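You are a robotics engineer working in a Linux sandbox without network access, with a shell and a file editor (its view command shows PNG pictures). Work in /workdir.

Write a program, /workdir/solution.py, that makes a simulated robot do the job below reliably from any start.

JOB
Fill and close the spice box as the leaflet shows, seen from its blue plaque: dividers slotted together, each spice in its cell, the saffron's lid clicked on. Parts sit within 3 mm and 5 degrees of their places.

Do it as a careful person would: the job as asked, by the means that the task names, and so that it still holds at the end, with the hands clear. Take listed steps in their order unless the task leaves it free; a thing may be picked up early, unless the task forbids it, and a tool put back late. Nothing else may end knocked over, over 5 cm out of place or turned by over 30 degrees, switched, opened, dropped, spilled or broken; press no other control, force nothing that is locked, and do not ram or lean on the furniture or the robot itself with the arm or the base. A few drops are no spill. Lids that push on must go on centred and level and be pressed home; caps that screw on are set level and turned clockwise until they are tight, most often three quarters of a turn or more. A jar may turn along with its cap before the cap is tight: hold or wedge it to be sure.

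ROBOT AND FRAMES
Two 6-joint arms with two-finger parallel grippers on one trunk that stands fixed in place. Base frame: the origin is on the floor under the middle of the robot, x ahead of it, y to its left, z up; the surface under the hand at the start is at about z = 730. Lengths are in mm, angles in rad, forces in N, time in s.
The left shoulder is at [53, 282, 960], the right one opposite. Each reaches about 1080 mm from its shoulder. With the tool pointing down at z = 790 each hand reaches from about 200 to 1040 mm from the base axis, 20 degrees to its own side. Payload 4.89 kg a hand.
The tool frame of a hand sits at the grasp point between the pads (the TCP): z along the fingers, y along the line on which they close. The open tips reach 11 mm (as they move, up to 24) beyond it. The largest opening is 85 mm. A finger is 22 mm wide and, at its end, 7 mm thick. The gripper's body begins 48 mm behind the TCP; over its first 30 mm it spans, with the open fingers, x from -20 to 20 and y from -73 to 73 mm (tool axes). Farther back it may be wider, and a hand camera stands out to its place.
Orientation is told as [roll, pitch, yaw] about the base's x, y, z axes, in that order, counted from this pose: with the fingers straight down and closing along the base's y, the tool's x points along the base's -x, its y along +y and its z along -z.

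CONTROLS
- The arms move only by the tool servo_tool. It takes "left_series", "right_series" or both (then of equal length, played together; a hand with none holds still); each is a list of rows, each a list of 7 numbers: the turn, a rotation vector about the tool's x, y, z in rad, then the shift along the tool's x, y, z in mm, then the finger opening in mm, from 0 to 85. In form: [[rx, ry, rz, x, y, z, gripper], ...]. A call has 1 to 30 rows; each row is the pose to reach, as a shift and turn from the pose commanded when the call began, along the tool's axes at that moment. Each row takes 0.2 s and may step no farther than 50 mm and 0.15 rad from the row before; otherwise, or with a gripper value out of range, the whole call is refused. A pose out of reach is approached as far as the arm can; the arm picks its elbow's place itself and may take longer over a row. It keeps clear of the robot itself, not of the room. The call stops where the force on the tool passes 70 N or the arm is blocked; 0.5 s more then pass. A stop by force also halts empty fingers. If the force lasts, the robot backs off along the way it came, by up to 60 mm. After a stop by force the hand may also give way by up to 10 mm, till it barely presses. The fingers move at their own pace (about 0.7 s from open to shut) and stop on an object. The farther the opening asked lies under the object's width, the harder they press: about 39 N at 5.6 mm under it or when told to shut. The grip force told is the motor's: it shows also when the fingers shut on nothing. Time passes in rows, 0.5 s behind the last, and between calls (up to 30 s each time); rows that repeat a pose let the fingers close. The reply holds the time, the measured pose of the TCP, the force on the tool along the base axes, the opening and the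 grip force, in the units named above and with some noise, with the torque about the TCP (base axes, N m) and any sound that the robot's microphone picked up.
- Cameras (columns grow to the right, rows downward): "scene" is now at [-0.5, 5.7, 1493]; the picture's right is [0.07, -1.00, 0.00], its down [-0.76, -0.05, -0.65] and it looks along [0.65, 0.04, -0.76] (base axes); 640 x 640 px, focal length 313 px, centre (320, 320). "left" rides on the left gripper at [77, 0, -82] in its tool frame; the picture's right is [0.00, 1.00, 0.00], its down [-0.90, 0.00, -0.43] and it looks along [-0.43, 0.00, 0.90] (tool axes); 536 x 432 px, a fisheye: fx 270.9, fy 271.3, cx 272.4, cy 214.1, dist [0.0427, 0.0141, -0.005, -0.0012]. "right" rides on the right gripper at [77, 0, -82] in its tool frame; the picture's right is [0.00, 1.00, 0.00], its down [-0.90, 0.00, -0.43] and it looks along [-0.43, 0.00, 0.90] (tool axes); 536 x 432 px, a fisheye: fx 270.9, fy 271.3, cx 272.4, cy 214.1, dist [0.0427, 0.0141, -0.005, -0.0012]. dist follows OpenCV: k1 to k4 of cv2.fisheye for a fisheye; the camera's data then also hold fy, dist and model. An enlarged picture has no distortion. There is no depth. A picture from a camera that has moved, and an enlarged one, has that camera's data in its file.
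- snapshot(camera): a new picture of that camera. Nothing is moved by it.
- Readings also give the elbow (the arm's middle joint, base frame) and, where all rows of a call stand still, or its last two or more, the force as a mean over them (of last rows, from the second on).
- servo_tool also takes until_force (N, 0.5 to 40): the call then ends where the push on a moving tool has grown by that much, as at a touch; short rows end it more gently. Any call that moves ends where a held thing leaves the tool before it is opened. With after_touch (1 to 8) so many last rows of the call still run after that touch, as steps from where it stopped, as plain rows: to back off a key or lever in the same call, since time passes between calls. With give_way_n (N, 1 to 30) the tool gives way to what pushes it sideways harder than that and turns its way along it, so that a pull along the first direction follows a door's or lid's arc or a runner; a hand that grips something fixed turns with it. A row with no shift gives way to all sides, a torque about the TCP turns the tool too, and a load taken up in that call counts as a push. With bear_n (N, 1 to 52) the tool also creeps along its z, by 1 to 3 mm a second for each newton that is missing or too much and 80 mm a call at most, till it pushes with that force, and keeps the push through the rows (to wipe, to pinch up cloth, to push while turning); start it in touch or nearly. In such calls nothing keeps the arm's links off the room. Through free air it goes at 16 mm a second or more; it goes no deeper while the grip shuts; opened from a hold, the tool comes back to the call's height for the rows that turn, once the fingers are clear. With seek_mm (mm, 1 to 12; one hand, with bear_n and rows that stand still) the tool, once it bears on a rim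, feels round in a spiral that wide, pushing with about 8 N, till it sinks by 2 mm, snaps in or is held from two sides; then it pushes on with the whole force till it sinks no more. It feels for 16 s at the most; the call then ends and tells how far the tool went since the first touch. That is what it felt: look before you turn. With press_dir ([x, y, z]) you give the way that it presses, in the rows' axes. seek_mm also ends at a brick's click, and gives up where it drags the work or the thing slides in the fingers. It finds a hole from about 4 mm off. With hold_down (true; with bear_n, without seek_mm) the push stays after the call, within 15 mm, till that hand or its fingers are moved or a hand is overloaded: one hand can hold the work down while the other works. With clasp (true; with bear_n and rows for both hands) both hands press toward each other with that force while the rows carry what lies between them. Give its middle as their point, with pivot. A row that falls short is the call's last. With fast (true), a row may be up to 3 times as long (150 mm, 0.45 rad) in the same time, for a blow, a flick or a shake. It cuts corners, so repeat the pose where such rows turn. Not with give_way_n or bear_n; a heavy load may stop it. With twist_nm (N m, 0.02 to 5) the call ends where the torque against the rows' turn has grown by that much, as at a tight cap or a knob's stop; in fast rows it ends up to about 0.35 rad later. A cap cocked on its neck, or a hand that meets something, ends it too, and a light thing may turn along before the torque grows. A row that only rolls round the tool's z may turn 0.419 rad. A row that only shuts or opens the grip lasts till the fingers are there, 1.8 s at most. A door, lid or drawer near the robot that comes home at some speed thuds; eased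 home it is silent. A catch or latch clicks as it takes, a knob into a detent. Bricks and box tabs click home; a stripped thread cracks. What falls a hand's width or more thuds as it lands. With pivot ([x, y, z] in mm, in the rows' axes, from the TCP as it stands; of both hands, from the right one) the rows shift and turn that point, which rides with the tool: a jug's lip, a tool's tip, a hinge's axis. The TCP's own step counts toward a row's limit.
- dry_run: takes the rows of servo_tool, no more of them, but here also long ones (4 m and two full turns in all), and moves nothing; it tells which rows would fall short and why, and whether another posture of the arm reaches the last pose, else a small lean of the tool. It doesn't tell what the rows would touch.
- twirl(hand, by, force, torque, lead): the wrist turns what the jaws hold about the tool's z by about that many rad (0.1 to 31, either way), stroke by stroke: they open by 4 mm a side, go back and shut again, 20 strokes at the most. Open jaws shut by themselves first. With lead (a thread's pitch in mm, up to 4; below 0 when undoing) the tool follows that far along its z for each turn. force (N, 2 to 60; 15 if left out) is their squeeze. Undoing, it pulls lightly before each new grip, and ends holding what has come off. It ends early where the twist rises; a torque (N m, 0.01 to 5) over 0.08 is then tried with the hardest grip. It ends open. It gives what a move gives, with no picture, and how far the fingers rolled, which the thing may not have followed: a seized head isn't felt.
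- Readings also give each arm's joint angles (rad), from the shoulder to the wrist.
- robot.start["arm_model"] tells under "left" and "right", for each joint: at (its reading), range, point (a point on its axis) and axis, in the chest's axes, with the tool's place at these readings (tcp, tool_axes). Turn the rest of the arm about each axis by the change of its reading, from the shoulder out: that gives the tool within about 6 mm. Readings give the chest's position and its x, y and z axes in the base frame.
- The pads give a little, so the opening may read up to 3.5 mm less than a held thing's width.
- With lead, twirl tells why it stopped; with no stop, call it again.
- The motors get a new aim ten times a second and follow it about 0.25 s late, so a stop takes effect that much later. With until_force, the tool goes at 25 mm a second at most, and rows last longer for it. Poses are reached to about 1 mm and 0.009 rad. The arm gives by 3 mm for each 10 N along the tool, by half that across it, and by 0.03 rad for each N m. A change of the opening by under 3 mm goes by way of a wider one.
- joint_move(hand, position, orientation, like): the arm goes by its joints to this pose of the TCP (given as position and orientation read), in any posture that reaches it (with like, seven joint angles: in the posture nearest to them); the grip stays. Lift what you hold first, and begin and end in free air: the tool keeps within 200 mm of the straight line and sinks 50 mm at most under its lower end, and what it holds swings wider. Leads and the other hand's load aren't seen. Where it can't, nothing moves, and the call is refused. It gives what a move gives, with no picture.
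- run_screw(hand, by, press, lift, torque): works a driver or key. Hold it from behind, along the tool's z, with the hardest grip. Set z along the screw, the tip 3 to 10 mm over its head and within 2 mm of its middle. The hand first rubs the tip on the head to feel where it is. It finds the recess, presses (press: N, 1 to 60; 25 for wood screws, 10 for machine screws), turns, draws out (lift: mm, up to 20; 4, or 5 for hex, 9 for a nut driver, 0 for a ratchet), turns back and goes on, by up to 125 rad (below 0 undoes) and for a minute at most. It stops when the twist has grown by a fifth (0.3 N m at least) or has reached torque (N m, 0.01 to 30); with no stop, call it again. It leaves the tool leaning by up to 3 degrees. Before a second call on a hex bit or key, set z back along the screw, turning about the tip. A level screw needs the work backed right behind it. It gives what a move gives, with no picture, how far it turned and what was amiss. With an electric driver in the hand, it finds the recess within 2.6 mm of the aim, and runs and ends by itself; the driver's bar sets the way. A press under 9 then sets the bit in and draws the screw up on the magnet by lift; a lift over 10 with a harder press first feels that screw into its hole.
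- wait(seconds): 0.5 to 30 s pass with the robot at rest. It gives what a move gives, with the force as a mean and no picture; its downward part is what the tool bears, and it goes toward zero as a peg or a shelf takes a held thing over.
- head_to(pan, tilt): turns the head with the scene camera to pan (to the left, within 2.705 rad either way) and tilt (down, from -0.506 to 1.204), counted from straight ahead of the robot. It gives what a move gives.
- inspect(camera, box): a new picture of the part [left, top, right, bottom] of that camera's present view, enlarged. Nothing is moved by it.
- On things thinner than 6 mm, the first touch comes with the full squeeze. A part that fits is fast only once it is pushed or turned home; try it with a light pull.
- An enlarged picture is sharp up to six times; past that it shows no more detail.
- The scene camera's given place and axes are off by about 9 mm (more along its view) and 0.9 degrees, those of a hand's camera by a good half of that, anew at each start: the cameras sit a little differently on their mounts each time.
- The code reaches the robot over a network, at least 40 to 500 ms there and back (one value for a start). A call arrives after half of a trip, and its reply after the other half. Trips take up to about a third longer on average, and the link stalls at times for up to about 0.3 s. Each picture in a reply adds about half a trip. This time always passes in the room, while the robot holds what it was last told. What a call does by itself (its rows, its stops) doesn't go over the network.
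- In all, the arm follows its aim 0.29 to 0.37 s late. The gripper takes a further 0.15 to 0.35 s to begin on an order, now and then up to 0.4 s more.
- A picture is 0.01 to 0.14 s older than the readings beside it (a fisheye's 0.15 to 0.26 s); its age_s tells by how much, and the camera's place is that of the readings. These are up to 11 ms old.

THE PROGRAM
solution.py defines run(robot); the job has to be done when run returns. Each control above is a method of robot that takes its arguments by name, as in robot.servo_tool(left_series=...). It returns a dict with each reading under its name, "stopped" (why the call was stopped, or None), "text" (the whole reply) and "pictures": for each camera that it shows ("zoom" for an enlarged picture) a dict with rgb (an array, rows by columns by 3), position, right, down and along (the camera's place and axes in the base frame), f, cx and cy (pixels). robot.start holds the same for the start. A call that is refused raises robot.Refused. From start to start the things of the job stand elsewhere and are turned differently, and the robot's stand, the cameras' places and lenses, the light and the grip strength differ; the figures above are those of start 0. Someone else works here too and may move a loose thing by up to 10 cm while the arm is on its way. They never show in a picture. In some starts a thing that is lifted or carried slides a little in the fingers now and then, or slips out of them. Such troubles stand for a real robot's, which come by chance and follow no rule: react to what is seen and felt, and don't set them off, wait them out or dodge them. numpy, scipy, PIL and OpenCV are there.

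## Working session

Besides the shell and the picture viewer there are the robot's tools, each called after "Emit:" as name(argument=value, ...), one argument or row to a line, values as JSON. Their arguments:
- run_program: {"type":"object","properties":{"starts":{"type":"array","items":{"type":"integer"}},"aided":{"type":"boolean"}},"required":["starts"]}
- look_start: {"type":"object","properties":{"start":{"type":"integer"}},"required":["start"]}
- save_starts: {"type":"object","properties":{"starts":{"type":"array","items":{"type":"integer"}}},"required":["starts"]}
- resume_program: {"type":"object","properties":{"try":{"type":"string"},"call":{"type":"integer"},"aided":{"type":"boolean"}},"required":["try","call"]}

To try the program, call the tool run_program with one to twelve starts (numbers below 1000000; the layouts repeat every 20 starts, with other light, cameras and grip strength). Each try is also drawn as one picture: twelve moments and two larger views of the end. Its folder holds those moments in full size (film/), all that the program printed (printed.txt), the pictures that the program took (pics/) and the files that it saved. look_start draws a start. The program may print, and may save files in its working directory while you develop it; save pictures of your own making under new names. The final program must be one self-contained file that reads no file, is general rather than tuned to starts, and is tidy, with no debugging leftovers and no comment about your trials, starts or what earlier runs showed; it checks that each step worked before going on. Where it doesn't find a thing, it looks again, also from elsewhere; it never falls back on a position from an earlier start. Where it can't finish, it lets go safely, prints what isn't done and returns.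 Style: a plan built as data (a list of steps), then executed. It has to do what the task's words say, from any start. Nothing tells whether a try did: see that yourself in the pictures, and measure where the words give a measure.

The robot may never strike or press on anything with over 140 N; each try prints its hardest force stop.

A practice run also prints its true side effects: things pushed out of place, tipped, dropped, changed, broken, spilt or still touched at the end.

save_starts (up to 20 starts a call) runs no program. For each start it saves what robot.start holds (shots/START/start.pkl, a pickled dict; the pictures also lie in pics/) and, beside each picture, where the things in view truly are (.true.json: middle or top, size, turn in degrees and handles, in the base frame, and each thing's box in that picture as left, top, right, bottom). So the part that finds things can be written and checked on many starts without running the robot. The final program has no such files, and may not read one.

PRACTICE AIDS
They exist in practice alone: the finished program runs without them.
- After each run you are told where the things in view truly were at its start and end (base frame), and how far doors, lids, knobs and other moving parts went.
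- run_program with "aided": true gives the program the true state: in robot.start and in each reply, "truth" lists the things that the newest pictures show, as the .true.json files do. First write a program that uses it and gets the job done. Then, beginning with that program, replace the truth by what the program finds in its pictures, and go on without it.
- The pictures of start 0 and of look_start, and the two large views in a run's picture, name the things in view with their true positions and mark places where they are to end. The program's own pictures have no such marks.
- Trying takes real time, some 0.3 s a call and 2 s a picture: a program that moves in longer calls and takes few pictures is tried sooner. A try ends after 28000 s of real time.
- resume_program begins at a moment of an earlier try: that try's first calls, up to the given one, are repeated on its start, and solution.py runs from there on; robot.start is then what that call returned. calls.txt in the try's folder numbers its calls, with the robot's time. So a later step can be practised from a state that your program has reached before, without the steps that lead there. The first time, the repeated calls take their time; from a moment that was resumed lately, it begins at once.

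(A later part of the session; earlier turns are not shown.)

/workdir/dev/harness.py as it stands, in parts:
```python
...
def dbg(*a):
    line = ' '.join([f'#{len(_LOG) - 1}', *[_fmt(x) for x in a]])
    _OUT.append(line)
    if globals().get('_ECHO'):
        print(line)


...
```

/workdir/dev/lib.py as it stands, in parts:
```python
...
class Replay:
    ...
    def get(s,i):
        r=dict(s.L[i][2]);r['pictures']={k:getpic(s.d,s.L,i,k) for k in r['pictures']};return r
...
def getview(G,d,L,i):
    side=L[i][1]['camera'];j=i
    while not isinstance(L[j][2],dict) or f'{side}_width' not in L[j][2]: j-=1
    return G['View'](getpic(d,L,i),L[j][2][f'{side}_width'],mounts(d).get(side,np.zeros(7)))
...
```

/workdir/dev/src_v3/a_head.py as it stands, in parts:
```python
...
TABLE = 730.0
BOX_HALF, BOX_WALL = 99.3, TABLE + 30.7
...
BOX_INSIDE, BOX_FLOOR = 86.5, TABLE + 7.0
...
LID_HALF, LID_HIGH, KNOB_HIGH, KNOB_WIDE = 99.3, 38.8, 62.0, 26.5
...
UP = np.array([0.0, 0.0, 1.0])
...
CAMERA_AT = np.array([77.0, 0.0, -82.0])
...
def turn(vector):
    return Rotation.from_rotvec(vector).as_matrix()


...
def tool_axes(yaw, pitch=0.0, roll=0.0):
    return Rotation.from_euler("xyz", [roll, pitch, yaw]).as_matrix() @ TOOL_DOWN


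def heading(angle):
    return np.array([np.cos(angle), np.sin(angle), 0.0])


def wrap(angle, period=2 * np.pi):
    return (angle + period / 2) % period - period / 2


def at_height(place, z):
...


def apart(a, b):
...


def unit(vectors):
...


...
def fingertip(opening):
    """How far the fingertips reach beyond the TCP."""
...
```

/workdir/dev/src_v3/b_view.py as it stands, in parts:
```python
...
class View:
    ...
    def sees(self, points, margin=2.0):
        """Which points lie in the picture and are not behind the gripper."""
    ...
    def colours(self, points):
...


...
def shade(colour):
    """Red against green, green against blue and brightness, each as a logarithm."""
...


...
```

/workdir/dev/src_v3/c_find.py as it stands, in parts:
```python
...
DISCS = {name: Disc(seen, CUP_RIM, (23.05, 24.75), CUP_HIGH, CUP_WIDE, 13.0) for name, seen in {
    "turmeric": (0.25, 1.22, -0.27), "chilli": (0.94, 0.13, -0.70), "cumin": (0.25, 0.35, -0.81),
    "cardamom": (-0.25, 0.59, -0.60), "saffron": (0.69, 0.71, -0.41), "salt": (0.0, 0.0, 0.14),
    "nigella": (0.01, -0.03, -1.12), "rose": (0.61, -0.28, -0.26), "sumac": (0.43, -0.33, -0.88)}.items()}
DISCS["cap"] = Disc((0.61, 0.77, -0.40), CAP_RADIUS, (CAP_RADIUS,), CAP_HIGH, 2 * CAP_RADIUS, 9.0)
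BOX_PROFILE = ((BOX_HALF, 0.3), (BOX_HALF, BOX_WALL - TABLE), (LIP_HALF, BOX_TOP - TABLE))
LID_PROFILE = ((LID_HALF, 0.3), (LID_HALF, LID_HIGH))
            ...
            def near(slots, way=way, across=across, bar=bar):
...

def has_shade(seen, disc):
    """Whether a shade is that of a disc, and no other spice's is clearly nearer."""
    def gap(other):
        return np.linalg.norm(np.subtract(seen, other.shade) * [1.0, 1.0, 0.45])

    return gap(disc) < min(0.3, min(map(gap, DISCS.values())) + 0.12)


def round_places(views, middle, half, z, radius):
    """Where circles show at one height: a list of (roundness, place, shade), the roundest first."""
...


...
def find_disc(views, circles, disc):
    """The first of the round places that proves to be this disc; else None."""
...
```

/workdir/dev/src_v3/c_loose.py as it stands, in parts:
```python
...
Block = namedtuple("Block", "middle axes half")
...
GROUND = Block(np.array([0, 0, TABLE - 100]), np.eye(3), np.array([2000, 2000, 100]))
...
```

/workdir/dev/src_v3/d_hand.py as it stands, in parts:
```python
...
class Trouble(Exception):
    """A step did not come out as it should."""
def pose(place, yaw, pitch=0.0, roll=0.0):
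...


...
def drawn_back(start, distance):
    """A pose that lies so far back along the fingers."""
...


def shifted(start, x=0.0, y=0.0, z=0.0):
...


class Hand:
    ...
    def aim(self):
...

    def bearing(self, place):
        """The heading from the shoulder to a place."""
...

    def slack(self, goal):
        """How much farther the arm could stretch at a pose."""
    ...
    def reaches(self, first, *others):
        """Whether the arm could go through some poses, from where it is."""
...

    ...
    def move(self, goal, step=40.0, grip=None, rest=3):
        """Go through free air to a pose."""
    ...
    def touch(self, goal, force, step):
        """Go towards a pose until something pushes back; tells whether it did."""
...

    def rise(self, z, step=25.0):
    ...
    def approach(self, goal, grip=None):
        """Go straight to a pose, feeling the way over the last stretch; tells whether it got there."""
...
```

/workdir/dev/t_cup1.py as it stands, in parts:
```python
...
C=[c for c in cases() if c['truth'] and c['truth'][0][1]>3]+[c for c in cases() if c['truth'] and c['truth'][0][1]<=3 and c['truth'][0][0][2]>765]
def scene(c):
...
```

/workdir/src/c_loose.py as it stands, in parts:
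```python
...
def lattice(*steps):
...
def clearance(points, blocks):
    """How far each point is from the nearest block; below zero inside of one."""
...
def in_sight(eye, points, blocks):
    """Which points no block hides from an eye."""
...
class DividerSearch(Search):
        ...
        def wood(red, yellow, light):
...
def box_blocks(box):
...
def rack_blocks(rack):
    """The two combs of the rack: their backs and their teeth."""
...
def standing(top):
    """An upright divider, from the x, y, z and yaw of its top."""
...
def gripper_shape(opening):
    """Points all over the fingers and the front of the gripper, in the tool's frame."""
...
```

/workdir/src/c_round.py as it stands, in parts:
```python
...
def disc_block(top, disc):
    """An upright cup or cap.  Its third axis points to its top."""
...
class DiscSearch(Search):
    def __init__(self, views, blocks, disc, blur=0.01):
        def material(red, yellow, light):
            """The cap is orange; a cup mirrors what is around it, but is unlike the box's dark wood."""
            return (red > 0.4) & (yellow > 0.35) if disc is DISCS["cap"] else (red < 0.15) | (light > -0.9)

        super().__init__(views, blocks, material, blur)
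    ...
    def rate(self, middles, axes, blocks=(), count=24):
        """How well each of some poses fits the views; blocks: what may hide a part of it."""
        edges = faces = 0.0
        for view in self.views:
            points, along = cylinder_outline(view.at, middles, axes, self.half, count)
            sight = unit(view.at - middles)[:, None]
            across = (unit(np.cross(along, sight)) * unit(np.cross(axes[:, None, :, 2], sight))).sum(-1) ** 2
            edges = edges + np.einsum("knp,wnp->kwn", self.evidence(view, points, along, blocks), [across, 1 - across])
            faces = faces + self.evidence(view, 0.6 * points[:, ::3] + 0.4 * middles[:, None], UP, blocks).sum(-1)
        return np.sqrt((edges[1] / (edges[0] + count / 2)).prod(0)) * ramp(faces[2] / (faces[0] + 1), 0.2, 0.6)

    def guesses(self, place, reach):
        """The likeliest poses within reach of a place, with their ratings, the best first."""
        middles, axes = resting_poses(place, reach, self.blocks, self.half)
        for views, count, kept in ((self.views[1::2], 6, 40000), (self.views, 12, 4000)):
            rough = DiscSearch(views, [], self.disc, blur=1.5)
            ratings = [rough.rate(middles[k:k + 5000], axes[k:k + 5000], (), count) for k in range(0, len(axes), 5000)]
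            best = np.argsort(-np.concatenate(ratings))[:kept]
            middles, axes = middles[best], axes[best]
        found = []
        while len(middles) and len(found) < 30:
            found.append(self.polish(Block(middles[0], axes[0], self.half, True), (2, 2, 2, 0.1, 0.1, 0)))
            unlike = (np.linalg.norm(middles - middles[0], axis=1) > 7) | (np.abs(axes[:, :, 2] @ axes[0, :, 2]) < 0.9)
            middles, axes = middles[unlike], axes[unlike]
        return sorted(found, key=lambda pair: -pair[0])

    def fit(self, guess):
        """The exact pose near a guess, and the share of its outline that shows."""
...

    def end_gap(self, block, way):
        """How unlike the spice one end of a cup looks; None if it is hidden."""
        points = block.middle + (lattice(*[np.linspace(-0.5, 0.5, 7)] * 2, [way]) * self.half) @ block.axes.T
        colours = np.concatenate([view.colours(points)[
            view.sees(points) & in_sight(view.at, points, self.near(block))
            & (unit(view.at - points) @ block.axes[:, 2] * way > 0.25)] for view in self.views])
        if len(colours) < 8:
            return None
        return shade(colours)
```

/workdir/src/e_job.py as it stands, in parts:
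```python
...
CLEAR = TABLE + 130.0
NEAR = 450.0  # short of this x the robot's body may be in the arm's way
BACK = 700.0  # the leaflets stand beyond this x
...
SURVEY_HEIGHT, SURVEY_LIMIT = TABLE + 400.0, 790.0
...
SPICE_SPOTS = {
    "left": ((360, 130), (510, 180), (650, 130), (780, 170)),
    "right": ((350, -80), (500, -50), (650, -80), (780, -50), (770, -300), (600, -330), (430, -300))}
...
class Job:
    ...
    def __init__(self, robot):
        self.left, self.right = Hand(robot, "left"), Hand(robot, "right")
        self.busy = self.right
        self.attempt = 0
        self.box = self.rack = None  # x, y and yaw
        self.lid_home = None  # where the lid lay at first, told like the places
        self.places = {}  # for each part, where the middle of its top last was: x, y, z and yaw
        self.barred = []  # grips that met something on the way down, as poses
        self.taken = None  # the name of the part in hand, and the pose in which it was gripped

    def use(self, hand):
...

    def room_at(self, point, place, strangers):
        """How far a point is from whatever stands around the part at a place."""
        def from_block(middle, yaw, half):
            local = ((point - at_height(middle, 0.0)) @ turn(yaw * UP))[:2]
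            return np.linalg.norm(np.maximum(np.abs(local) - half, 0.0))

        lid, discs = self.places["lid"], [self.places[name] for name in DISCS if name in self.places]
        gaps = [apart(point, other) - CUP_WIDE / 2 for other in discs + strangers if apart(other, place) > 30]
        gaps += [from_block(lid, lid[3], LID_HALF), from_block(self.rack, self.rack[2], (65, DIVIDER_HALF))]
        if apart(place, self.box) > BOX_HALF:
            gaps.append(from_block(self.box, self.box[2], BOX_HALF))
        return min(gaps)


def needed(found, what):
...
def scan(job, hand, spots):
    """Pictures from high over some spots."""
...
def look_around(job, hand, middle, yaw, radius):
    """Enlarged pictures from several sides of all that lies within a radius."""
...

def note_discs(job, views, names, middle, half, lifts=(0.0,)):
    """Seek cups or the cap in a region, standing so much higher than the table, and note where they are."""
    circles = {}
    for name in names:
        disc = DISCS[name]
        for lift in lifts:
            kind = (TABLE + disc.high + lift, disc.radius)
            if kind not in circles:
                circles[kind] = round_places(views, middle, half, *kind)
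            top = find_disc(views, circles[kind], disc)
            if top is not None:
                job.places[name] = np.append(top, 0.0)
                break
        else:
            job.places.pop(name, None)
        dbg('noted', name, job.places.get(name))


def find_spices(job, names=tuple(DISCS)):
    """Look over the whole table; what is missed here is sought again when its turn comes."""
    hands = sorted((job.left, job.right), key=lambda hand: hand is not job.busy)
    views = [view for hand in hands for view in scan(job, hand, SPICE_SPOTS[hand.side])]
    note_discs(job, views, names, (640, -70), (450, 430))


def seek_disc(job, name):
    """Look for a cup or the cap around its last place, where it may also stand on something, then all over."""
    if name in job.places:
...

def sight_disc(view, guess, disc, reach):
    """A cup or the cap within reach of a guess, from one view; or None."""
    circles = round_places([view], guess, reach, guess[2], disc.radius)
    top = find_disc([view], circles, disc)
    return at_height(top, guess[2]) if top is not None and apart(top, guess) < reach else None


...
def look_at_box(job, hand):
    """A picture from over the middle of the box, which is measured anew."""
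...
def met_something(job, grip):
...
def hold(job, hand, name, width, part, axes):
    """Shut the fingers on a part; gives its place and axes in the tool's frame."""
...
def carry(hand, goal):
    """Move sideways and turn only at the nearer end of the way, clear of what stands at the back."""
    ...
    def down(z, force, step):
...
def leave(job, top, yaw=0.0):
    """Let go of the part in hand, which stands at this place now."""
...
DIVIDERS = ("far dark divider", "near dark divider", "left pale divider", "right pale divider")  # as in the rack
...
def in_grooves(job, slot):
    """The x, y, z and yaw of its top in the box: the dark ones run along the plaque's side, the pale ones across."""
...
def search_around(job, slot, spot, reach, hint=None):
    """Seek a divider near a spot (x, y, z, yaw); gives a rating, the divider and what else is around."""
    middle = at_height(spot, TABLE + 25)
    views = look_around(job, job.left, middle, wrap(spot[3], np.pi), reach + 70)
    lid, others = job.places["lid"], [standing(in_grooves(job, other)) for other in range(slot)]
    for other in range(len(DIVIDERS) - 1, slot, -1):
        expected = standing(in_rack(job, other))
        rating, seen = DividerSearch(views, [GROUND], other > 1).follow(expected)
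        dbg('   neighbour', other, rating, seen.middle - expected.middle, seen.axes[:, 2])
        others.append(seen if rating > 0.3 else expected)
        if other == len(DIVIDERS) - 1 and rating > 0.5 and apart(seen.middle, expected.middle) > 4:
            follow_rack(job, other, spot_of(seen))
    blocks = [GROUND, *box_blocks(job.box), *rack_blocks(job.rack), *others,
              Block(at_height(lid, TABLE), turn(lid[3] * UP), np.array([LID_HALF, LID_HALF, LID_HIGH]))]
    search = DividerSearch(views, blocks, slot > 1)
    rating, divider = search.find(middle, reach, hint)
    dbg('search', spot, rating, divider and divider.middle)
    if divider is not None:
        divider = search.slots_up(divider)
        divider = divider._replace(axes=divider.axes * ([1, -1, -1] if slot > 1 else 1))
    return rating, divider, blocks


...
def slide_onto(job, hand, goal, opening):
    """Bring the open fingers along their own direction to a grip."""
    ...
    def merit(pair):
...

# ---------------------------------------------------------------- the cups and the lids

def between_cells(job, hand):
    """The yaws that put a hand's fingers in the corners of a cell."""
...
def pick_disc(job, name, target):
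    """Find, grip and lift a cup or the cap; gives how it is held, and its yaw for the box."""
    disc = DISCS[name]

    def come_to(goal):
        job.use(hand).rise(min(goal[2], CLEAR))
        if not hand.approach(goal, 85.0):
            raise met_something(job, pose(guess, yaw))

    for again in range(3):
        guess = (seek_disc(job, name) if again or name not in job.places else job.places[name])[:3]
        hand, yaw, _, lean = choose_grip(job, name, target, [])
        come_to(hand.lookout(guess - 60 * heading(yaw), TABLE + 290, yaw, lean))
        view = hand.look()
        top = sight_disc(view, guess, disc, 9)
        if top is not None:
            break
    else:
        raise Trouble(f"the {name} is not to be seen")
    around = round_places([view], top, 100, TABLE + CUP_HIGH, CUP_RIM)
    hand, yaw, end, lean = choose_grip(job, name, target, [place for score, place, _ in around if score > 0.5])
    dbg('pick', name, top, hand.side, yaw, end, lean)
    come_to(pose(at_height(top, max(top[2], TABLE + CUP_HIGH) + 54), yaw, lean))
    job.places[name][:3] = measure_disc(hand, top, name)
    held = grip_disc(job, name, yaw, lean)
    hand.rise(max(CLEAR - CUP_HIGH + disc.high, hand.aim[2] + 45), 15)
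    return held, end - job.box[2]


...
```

```bash
cd /workdir && python3 - <<'EOF'
p='/workdir/src/c_round.py';s=open(p).read()
s=s.replace('''            """The cap is orange; a cup mirrors what is around it, but is unlike the box's dark wood."""
            return (red > 0.4) & (yellow > 0.35) if disc is DISCS["cap"] else (red < 0.15) | (light > -0.9)
''','''            """The cap is orange; a cup shows its spice or mirrors the room, and is unlike the box's dark wood."""
            if disc is DISCS["cap"]:
                return (red > 0.4) & (yellow > 0.35)
            return (red < 0.15) | (light > -0.9) | (np.hypot(red - disc.shade[0], yellow - disc.shade[1]) < 0.15)
''')
s=s.replace("across = (unit(np.cross(along, sight)) * unit(np.cross(axes[:, None, :, 2], sight))).sum(-1) ** 2","across = 0.999 * (unit(np.cross(along, sight)) * unit(np.cross(axes[:, None, :, 2], sight))).sum(-1) ** 2")
s=s.replace('''        found = []
        while len(middles) and len(found) < 30:''','''        found = []
        while len(middles) and len(found) < reach / 5:''')
s=s.replace('''        return sorted(found, key=lambda pair: -pair[0])
''','''        found.sort(key=lambda pair: -pair[0])
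        return [(rating, block) for k, (rating, block) in enumerate(found)
                if clearance(block.middle, [other for _, other in found[:k]]) > 5]
''')
a=s.index('    def end_gap(')
s=s[:a]+'''    def spice_shows(self, block, way):
        """How much one end of a cup looks more like its spice than like steel; zero if it is hidden."""
        points = block.middle + (lattice(*[np.linspace(-0.5, 0.5, 7)] * 2, [way]) * self.half) @ block.axes.T
        seen = shade(np.concatenate([view.colours(points)[
            view.sees(points) & in_sight(view.at, points, self.near(block))
            & (unit(view.at - points) @ block.axes[:, 2] * way > 0.25)] for view in self.views]))
        dbg('   end', way, len(seen), len(seen) and (np.median(seen, 0), seen.std(0)))
        return (shade_gap(seen, STEEL) - shade_gap(seen, self.disc.shade)).sum() / (len(seen) + 20)

    def top_first(self, block, hint):
        """A pose with its third axis toward the spice; hint: where that is thought to be.  The cap's is upward."""
        odds = block.axes[2, 2]
        if self.disc is not DISCS["cap"]:
            odds = self.spice_shows(block, 1) - self.spice_shows(block, -1) + 0.2 * hint @ block.axes[:, 2]
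        dbg('   odds', odds)
        return block._replace(axes=block.axes * (1 if odds > 0 else [1, -1, -1]))


# ---------------------------------------------------------------- planning to stand up a cup or the cap

# width: where the fingers meet it; pitch: the tool's, when it is set down
Turning = namedtuple("Turning", "goal opening width pitch")
CAMERA_SHAPE = CAMERA_AT + 24 * lattice(*[(-1, 0, 1)] * 3)
WRIST_SHAPE = np.array([50 * heading(k * np.pi / 4) - back * UP for k in range(8) for back in (110, 140, 170, 200)])


def hand_points(goal, opening):
    return goal[:3] + np.concatenate([gripper_shape(opening), CAMERA_SHAPE, WRIST_SHAPE]) @ tool_axes(*goal[3:]).T


def landing_merit(half, tilt, before):
    """The worth of letting go of a cylinder at some tilt: it may rock upright, lie down or stay upside down."""
    if tilt < np.arctan2(half[0], half[2]) - 0.14:
        return 30 - 12 * tilt
    if abs(tilt - np.pi / 2) < 0.55:
        return 10 * (before > 2.0) - 12 * abs(tilt - np.pi / 2)
    return -20 - 12 * (np.pi - tilt)


def possible_turnings(block, blocks, bearing):
    """The grips across a cylinder that have room, and how to tilt it then; each with its merit."""
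    axis, radius = block.axes[:, 2], block.half[0]
    side = np.array([heading(k * np.pi / 30) + z * UP for k in range(60) for z in np.linspace(-1, 1, 17)])
    side = side * block.half @ block.axes.T
    yaws = np.arange(0, 6.2, 0.26) if abs(axis[2]) > 0.99 else np.arctan2(axis[1], axis[0]) + np.array([0, np.pi])
    blocks = [other._replace(half=other.half - 1.5 * other.round) for other in blocks[1:]
              if clearance(block.middle, [other]) < 200]
    for yaw, pitch in product(bearing + np.clip(wrap(yaws - bearing), -2.9, 2.9), (-0.4, -0.2, 0.0, 0.3, 0.6)):
        axes = tool_axes(yaw, pitch)
        worth, end = max((landing_merit(block.half, np.arccos(tool_axes(yaw, end)[2] @ axes.T @ axis * 0.9999),
                                        np.arccos(axis[2] * 0.9999)) - 4 * abs(end), end)
                         for end in np.arange(-0.3, 0.91, 0.1))
        across, aside, ahead = (side @ axes).T
        for shift, tip in lattice((0, -9, 9, -18, 18), (14, 8, 3, -3, -7, -11, -15)):
            met = (np.abs(across - shift) < 11) & (ahead < tip) & (ahead > tip - 30)
            width = 2 * aside[met].max(initial=0.0)
            bite = np.ptp(side[met & (aside > width / 2 - 0.3)] @ axis) if width > 1.75 * radius else 0.0
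            for opening in width + np.array([22, 12, 6, 2]) if bite > 6 else ():
                goal = pose(block.middle + axes @ (shift, 0, tip - fingertip(width)), yaw, pitch)
                points = np.concatenate([hand_points(goal, opening), hand_points(goal, width)])
                room = min(clearance(points, blocks).min(), points[:, 2].min() - TABLE)
                if room > 0.8:
                    yield (worth + 1.5 * min(room, 5) + 2 * np.log(opening - width) + 0.4 * min(bite, 20)
                           - 3 * (2 * radius - width) + 0.1 * tip - 0.1 * abs(shift) - 3 * abs(pitch)
                           - abs(yaw - bearing)), Turning(goal, opening, width, end)
'''
open(p,'w').write(s)

p='/workdir/src/c_find.py';s=open(p).read()
s=s.replace('''def has_shade(seen, disc):
    """Whether a shade is that of a disc, and no other spice's is clearly nearer."""
    def gap(other):
        return np.linalg.norm(np.subtract(seen, other.shade) * [1.0, 1.0, 0.45])

    return gap(disc) < min(0.3, min(map(gap, DISCS.values())) + 0.12)
''','''def shade_gap(seen, other):
    return np.linalg.norm(np.subtract(seen, other) * [1.0, 1.0, 0.45], axis=-1)


def has_shade(seen, disc):
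    """Whether a shade is that of a disc, and no other spice's is clearly nearer."""
    return shade_gap(seen, disc.shade) < min(0.3, min(shade_gap(seen, other.shade) for other in DISCS.values()) + 0.12)
''')
s=s.replace('BOX_PROFILE =','STEEL = (0.0, 0.0, -0.25)  # the shade of a cup\'s bottom\nBOX_PROFILE =',1)
open(p,'w').write(s)

p='/workdir/src/e_job.py';s=open(p).read()
s=s.replace('''        self.barred = []  #''','''        self.table = []  # places where things have stood on the table
        self.barred = []  #''')
s=s.replace('''    def room_at(self, point''','''    def blocks(self, dividers, but=None):
        """The ground, the box with its first so many dividers, the rack, the lid and all known discs but one."""
        lid = self.places["lid"]
        return [GROUND, *box_blocks(self.box), *rack_blocks(self.rack),
                *(standing(in_grooves(self, slot)) for slot in range(dividers)),
                Block(at_height(lid, TABLE), turn(lid[3] * UP), np.array([LID_HALF, LID_HALF, LID_HIGH])),
                *(disc_block(top, DISCS[name]) for name, top in self.places.items() if name in DISCS and name != but)]

    def room_at(self, point''')
s=s.replace('''    lid, others = job.places["lid"], [standing(in_grooves(job, other)) for other in range(slot)]
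''','''    others = []
''')
s=s.replace('''    blocks = [GROUND, *box_blocks(job.box), *rack_blocks(job.rack), *others,
              Block(at_height(lid, TABLE), turn(lid[3] * UP), np.array([LID_HALF, LID_HALF, LID_HIGH]))]
''','''    blocks = job.blocks(slot) + others
''')
a=s.index('def note_discs(');b=s.index('def sight_disc(')
s=s[:a]+'''def note_discs(job, views, names, middle, half, lifts=(0.0,)):
    """Seek upright cups or the cap in a region, so much higher than the table; notes them and gives their names."""
    circles, found = {}, set()
    for name, lift in product(names, lifts):
        disc = DISCS[name]
        kind = (TABLE + disc.high + lift, disc.radius)
        if name not in found:
            if kind not in circles:
                circles[kind] = round_places(views, middle, half, *kind)
            top = find_disc(views, circles[kind], disc)
            dbg('noted', name, top)
            if top is not None:
                job.places[name] = np.append(top, 0.0)
                found.add(name)
    return found


def find_spices(job, names=tuple(DISCS)):
    """Look over the whole table; what is missed here is sought again when its turn comes."""
    hands = sorted((job.left, job.right), key=lambda hand: hand is not job.busy)
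    views = [view for hand in hands for view in scan(job, hand, SPICE_SPOTS[hand.side])]
    found = note_discs(job, views, names, (640, -70), (450, 430))
    job.table = job.table or [at_height(place, TABLE) for place in (job.box, job.rack, *job.places.values())]
    return found


'''+s[b:]
s=s.replace('''# ---------------------------------------------------------------- the cups and the lids

''','''# ---------------------------------------------------------------- a cup or the cap that has gone astray

SEARCH_SPOTS = lattice((450, 720), (-260, 0, 260), [TABLE])


def hand_near(job, place):
    return job.left if place[1] > 0 else job.right


def find_fallen(job, name, spots, hint):
    """A cup or the cap near one of some spots, however it lies; hint: where its top is thought to point."""
    def search(place, radius):
        views = look_around(job, hand_near(job, place), at_height(place, TABLE + 30), 0.0, radius)
        return DiscSearch(views, job.blocks(len(DIVIDERS), name), DISCS[name])

    for spot in spots:
        for rating, guess in search(spot, 170).guesses(spot, 160)[:3]:
            dbg('guess', name, rating, guess.middle, guess.axes[:, 2])
            if rating > 0.26:
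                close = search(guess.middle, 65)
                rating, block = close.guesses(guess.middle, 30)[0]
                share, block = close.fit(block)
                dbg('close', name, rating, share, block.middle, block.axes[:, 2])
                if rating + share > 0.8:
                    return close.top_first(block, hint)
    raise Trouble(f"the {name} is not to be seen")


def landing(job, hand, held, half, pitch, blocks):
    """The tool's pose that sets a held cylinder down, with this pitch, where the table has most room."""
    options = []
    for (one, other), offset in product(combinations(job.table, 2), (-1.6, -1.2, -0.6, 0.0, 0.6, 1.2, 1.6)):
        spot = (one + other) / 2
        yaw, free = hand.bearing(spot) + offset, clearance(spot + 5 * UP, blocks[1:])
        tool = tool_axes(yaw, pitch)
        axis = tool @ held[1][:, 2]
        middle = spot + (half[2] * abs(axis[2]) + half[0] * np.hypot(*axis[:2])) * UP
        goal = pose(middle - tool @ held[0], yaw, pitch)
        if free > 35 and hand.slack(shifted(goal, z=110)) > 15 and (pitch < 0.5 or abs(offset) > 1):
            room = clearance(hand_points(goal, 2 * half[0] + 11), blocks[1:]).min()
            options.append((min(room, 25) + 0.5 * min(free, 80) - 8 * axis[0] * (abs(axis[2]) < 0.6)
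                            - 0.02 * apart(spot, hand.aim) - 0.1 * max(NEAR - spot[0], spot[0] - 600, 0), room, goal))
    for _, room, goal in sorted(options, key=lambda option: -option[0])[:12]:
        if room > 5 and hand.reaches(shifted(goal, z=110), goal):
            return goal
    raise Trouble("there is no room to set it down")


def turn_upward(job, name, block):
    """Take up a fallen cup or cap and set it down as near to upright as may be; gives where its top points."""
    hand = job.use(hand_near(job, block.middle))
    if hand.slack(pose(at_height(block.middle, CLEAR), 0.0)) < 15:
        hand = job.use(job.left if hand is job.right else job.right)
    leaflets = Block(np.array([max(BACK, block.middle[0] + 45) + 100, 0, TABLE]), np.eye(3), np.array([100, 900, 400]))
    blocks = job.blocks(len(DIVIDERS), name) + [leaflets]
    turnings = sorted(possible_turnings(block, blocks, hand.bearing(block.middle)), key=lambda pair: 8 * sum(
        np.linalg.norm((other - pair[1].goal) * [1, 1, 1, 30, 30, 30]) < 12 for other in job.barred) - pair[0])
    turning = needed(next((turning for _, turning in turnings[:400:8]
                           if hand.reaches(drawn_back(turning.goal, 110), turning.goal)), None), "a way to grip it")
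    dbg('turning', name, hand.side, block.middle, block.axes[:, 2], *turning)
    slide_onto(job, hand, turning.goal, turning.opening)
    job.barred.append(turning.goal)
    held = hold(job, hand, name, turning.width, block.middle, block.axes)
    hand.rise(max(CLEAR, hand.aim[2] + 60), 12)
    goal = landing(job, hand, held, block.half, turning.pitch, blocks)
    dbg('landing', goal)
    carry(hand, pose(at_height(goal, hand.aim[2]), goal[3], hand.aim[4]))
    hand.move(pose(at_height(goal, hand.aim[2]), *goal[3:]), rest=0)
    if not hand.approach(shifted(goal, z=12)):
        raise met_something(job, goal)
    hand.touch(shifted(goal, z=-12), 1.5, 1)
    tool = tool_axes(*goal[3:])
    leave(job, at_height(goal[:3] + tool @ held[0], TABLE + DISCS[name].high))
    hand.move(drawn_back(hand.aim, 60), 10, rest=0)
    hand.rise(CLEAR + 20)
    hand.move(pose(hand.aim, hand.aim[3]), rest=0)
    return tool @ held[1][:, 2] * [1, 1, 0]


def seek_disc(job, name):
    """Look for a cup or the cap around its last place, then all over; stand it up if it has fallen over."""
    last = job.places.get(name, job.box)
    middle = np.array([min(last[0], SURVEY_LIMIT - 50), last[1]])
    views = scan(job, hand_near(job, last), middle + [(-90, 0), (-20, 90), (50, 0), (-20, -90)])
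    if note_discs(job, views, [name], last, 200, (0.0, BOX_FLOOR - TABLE)):
        return
    outside = [other for other in DISCS if other not in job.places or apart(job.places[other], job.box) > BOX_HALF]
    if name in find_spices(job, {name, *outside}):
        return
    look_at_box(job, job.use(job.left))
    hint = np.zeros(3)
    for _ in range(5):
        last = job.places.get(name, job.box)
        block = find_fallen(job, name, [last, *sorted(SEARCH_SPOTS, key=lambda spot: apart(spot, last))], hint)
        job.places[name] = np.append(block.middle + block.half[2] * UP, 0.0)
        if block.axes[2, 2] > 0.994:
            return
        hint = turn_upward(job, name, block)
    raise Trouble(f"the {name} cannot be stood up")


# ---------------------------------------------------------------- the cups and the lids

''')
s=s.replace('''        guess = (seek_disc(job, name) if again or name not in job.places else job.places[name])[:3]
''','''        if again or name not in job.places:
            seek_disc(job, name)
        guess = job.places[name][:3]
''')
open(p,'w').write(s)
EOF
git --version >/dev/null 2>&1; ls src; cat > dev/t_cup3.py <<'EOF'
import sys;sys.path.insert(0,'/workdir/dev')
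from t_cup1 import *
for k in range(int(sys.argv[1]),24,2):
    c=C[k];views=[getview(G,c['d'],c['L'],i) for i in c['idx']]
    blocks=scene(c);disc=DISCS[c['name']];tr=np.array(c['truth'][0][0])
    S=DiscSearch(views,blocks,disc)
    t=time.time()
    r,b=S.guesses(tr,30)[0];sh,b=S.fit(b)
    if np.linalg.norm(b.middle-tr)>5: print(k,'missed');continue
    b=S.top_first(b,np.zeros(3));t1=time.time()-t
    leaflets = Block(np.array([max(BACK, b.middle[0] + 45) + 100, 0, TABLE]), np.eye(3), np.array([100, 900, 400]))
    T=sorted(possible_turnings(b,blocks+[leaflets],0.3),key=lambda p:-p[0])
    print(k,c['name'],c['truth'][0][:2],b.axes[:,2],len(T),f'{t1:.0f} {time.time()-t:.0f}s',*([round(T[0][0]),T[0][1].goal-[*b.middle,0,0,0],np.array(T[0][1][1:])] if T else []),flush=True)
EOF
export OMP_NUM_THREADS=1; (python3 dev/t_cup3.py 0 > tmp/a.txt 2>&1 &  python3 dev/t_cup3.py 1 > tmp/b.txt 2>&1; wait); cat tmp/a.txt tmp/b.txt | sort -n | tr -s ' '
```

```text
a_head.py
b_view.py
c_find.py
c_loose.py
c_round.py
d_hand.py
e_job.py
0 sumac ([616.0, 10.0, 773.0], 34) [-0.49 0.28 0.83] 236 8 13s 48 [-8.2 4.62 22.25 -0.51 -0.4 0. ] [70.6 48.6 0.2]
1 cardamom ([528.0, -98.0, 754.0], 90) [ 0.1 -0.99 0.04] 796 6 10s 44 [ 0.27 -2.77 6.59 1.67 -0.4 0. ] [70.6 48.6 0.9]
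2 cumin ([561.0, 7.0, 772.0], 49) [0. 0.75 0.67] 364 8 12s 46 [ 0.02 9.41 22.25 -1.57 -0.4 0. ] [70.58 48.58 0.4 ]
3 turmeric ([581.0, -75.0, 754.0], 90) [0.5 0.86 0.04] 152 6 11s 37 [ 6.26 10.73 16.01 -2.1 -0.2 0. ] [54.6 48.6 0.9]
4 sumac ([701.0, -97.0, 754.0], 90) [ 1. -0.03 0.02] 252 5 10s 21 [-1.42 0.04 7.01 -0.03 -0.2 0. ] [70.6 48.6 -0.2]
5 cardamom ([650.0, -97.0, 754.0], 90) [ 0.04 -1. 0.05] 0 4 9s
6 missed
7 chilli ([660.0, -90.0, 754.0], 90) [ 0.12 -0.99 -0.02] 0 5 9s
8 salt ([570.0, -85.0, 772.0], 42) [0.04 0.72 0.69] 209 8 13s 40 [ 0.47 9.4 22.25 -1.62 -0.4 0. ] [54.6 48.6 0.4]
9 saffron ([515.0, -25.0, 761.0], 90) [-1. -0.03 0.01] 48 8 14s 26 [ 0. 0. 28.42 0.03 0. 0. ] [68.22 46.22 0.9 ]
10 cardamom ([510.0, -82.0, 761.0], 90) [-0.03 -1. -0.03] 48 8 12s 19 [ 0.36 11.95 31.63 1.54 -0.2 0. ] [66.45 44.45 0.9 ]
11 missed
12 cumin ([509.0, 58.0, 761.0], 90) [-1. 0.05 0.03] 44 8 13s 27 [-8.99 0.43 28.42 -0.05 0. 0. ] [68.24 46.24 0.9 ]
13 sumac ([708.0, -156.0, 753.0], 180) [-0.01 -0.01 -1. ] 816 6 60s 25 [-2.41 -1.38 6.58 0.52 -0.4 0. ] [70.76 48.76 0.9 ]
14 chilli ([588.0, -73.0, 753.0], 180) [ 0. 0. -1.] 8777 5 63s 24 [-5.12 0. 12.11 0. -0.4 0. ] [70.66 48.66 0.9 ]
15 cap ([702.0, 137.0, 755.0], 54) [ 0.83 -0.07 0.55] 32 7 10s 35 [ 7.56 -0.61 7.87 -0.08 -0.2 0. ] [75.95 53.95 -0.3 ]
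16 chilli ([606.0, -133.0, 754.0], 90) [-0.02 -1. 0.04] 756 5 10s 44 [-0.12 -5.12 12.12 1.55 -0.4 0. ] [70.6 48.6 0.9]
17 saffron ([722.0, -42.0, 754.0], 90) [ 0.11 -0.99 0.04] 0 5 10s
18 cumin ([661.0, 118.0, 772.0], 46) [0.71 0.01 0.7 ] 72 9 15s 37 [-9. -0.18 18.16 0.02 0. 0. ] [70.6 48.6 -0.3]
19 missed
20 turmeric ([731.0, -21.0, 754.0], 90) [ 0.02 -1. 0.03] 0 6 11s
21 cap ([728.0, 24.0, 775.0], 50) [ 0.02 -0.77 0.64] 0 8 11s
22 saffron ([633.0, -121.0, 753.0], 180) [-0. 0.06 -1. ] 259 7 42s 18 [-1.86 2.01 6.47 -0.82 -0.4 0. ] [55.81 49.81 0.9 ]
23 turmeric ([573.0, -125.0, 765.0], 180) [-0.02 -0.02 -1. ] 9724 8 68s 26 [-2.68 -0.71 6.56 0.26 -0.4 0. ] [70.92 48.92 0.9 ]
```

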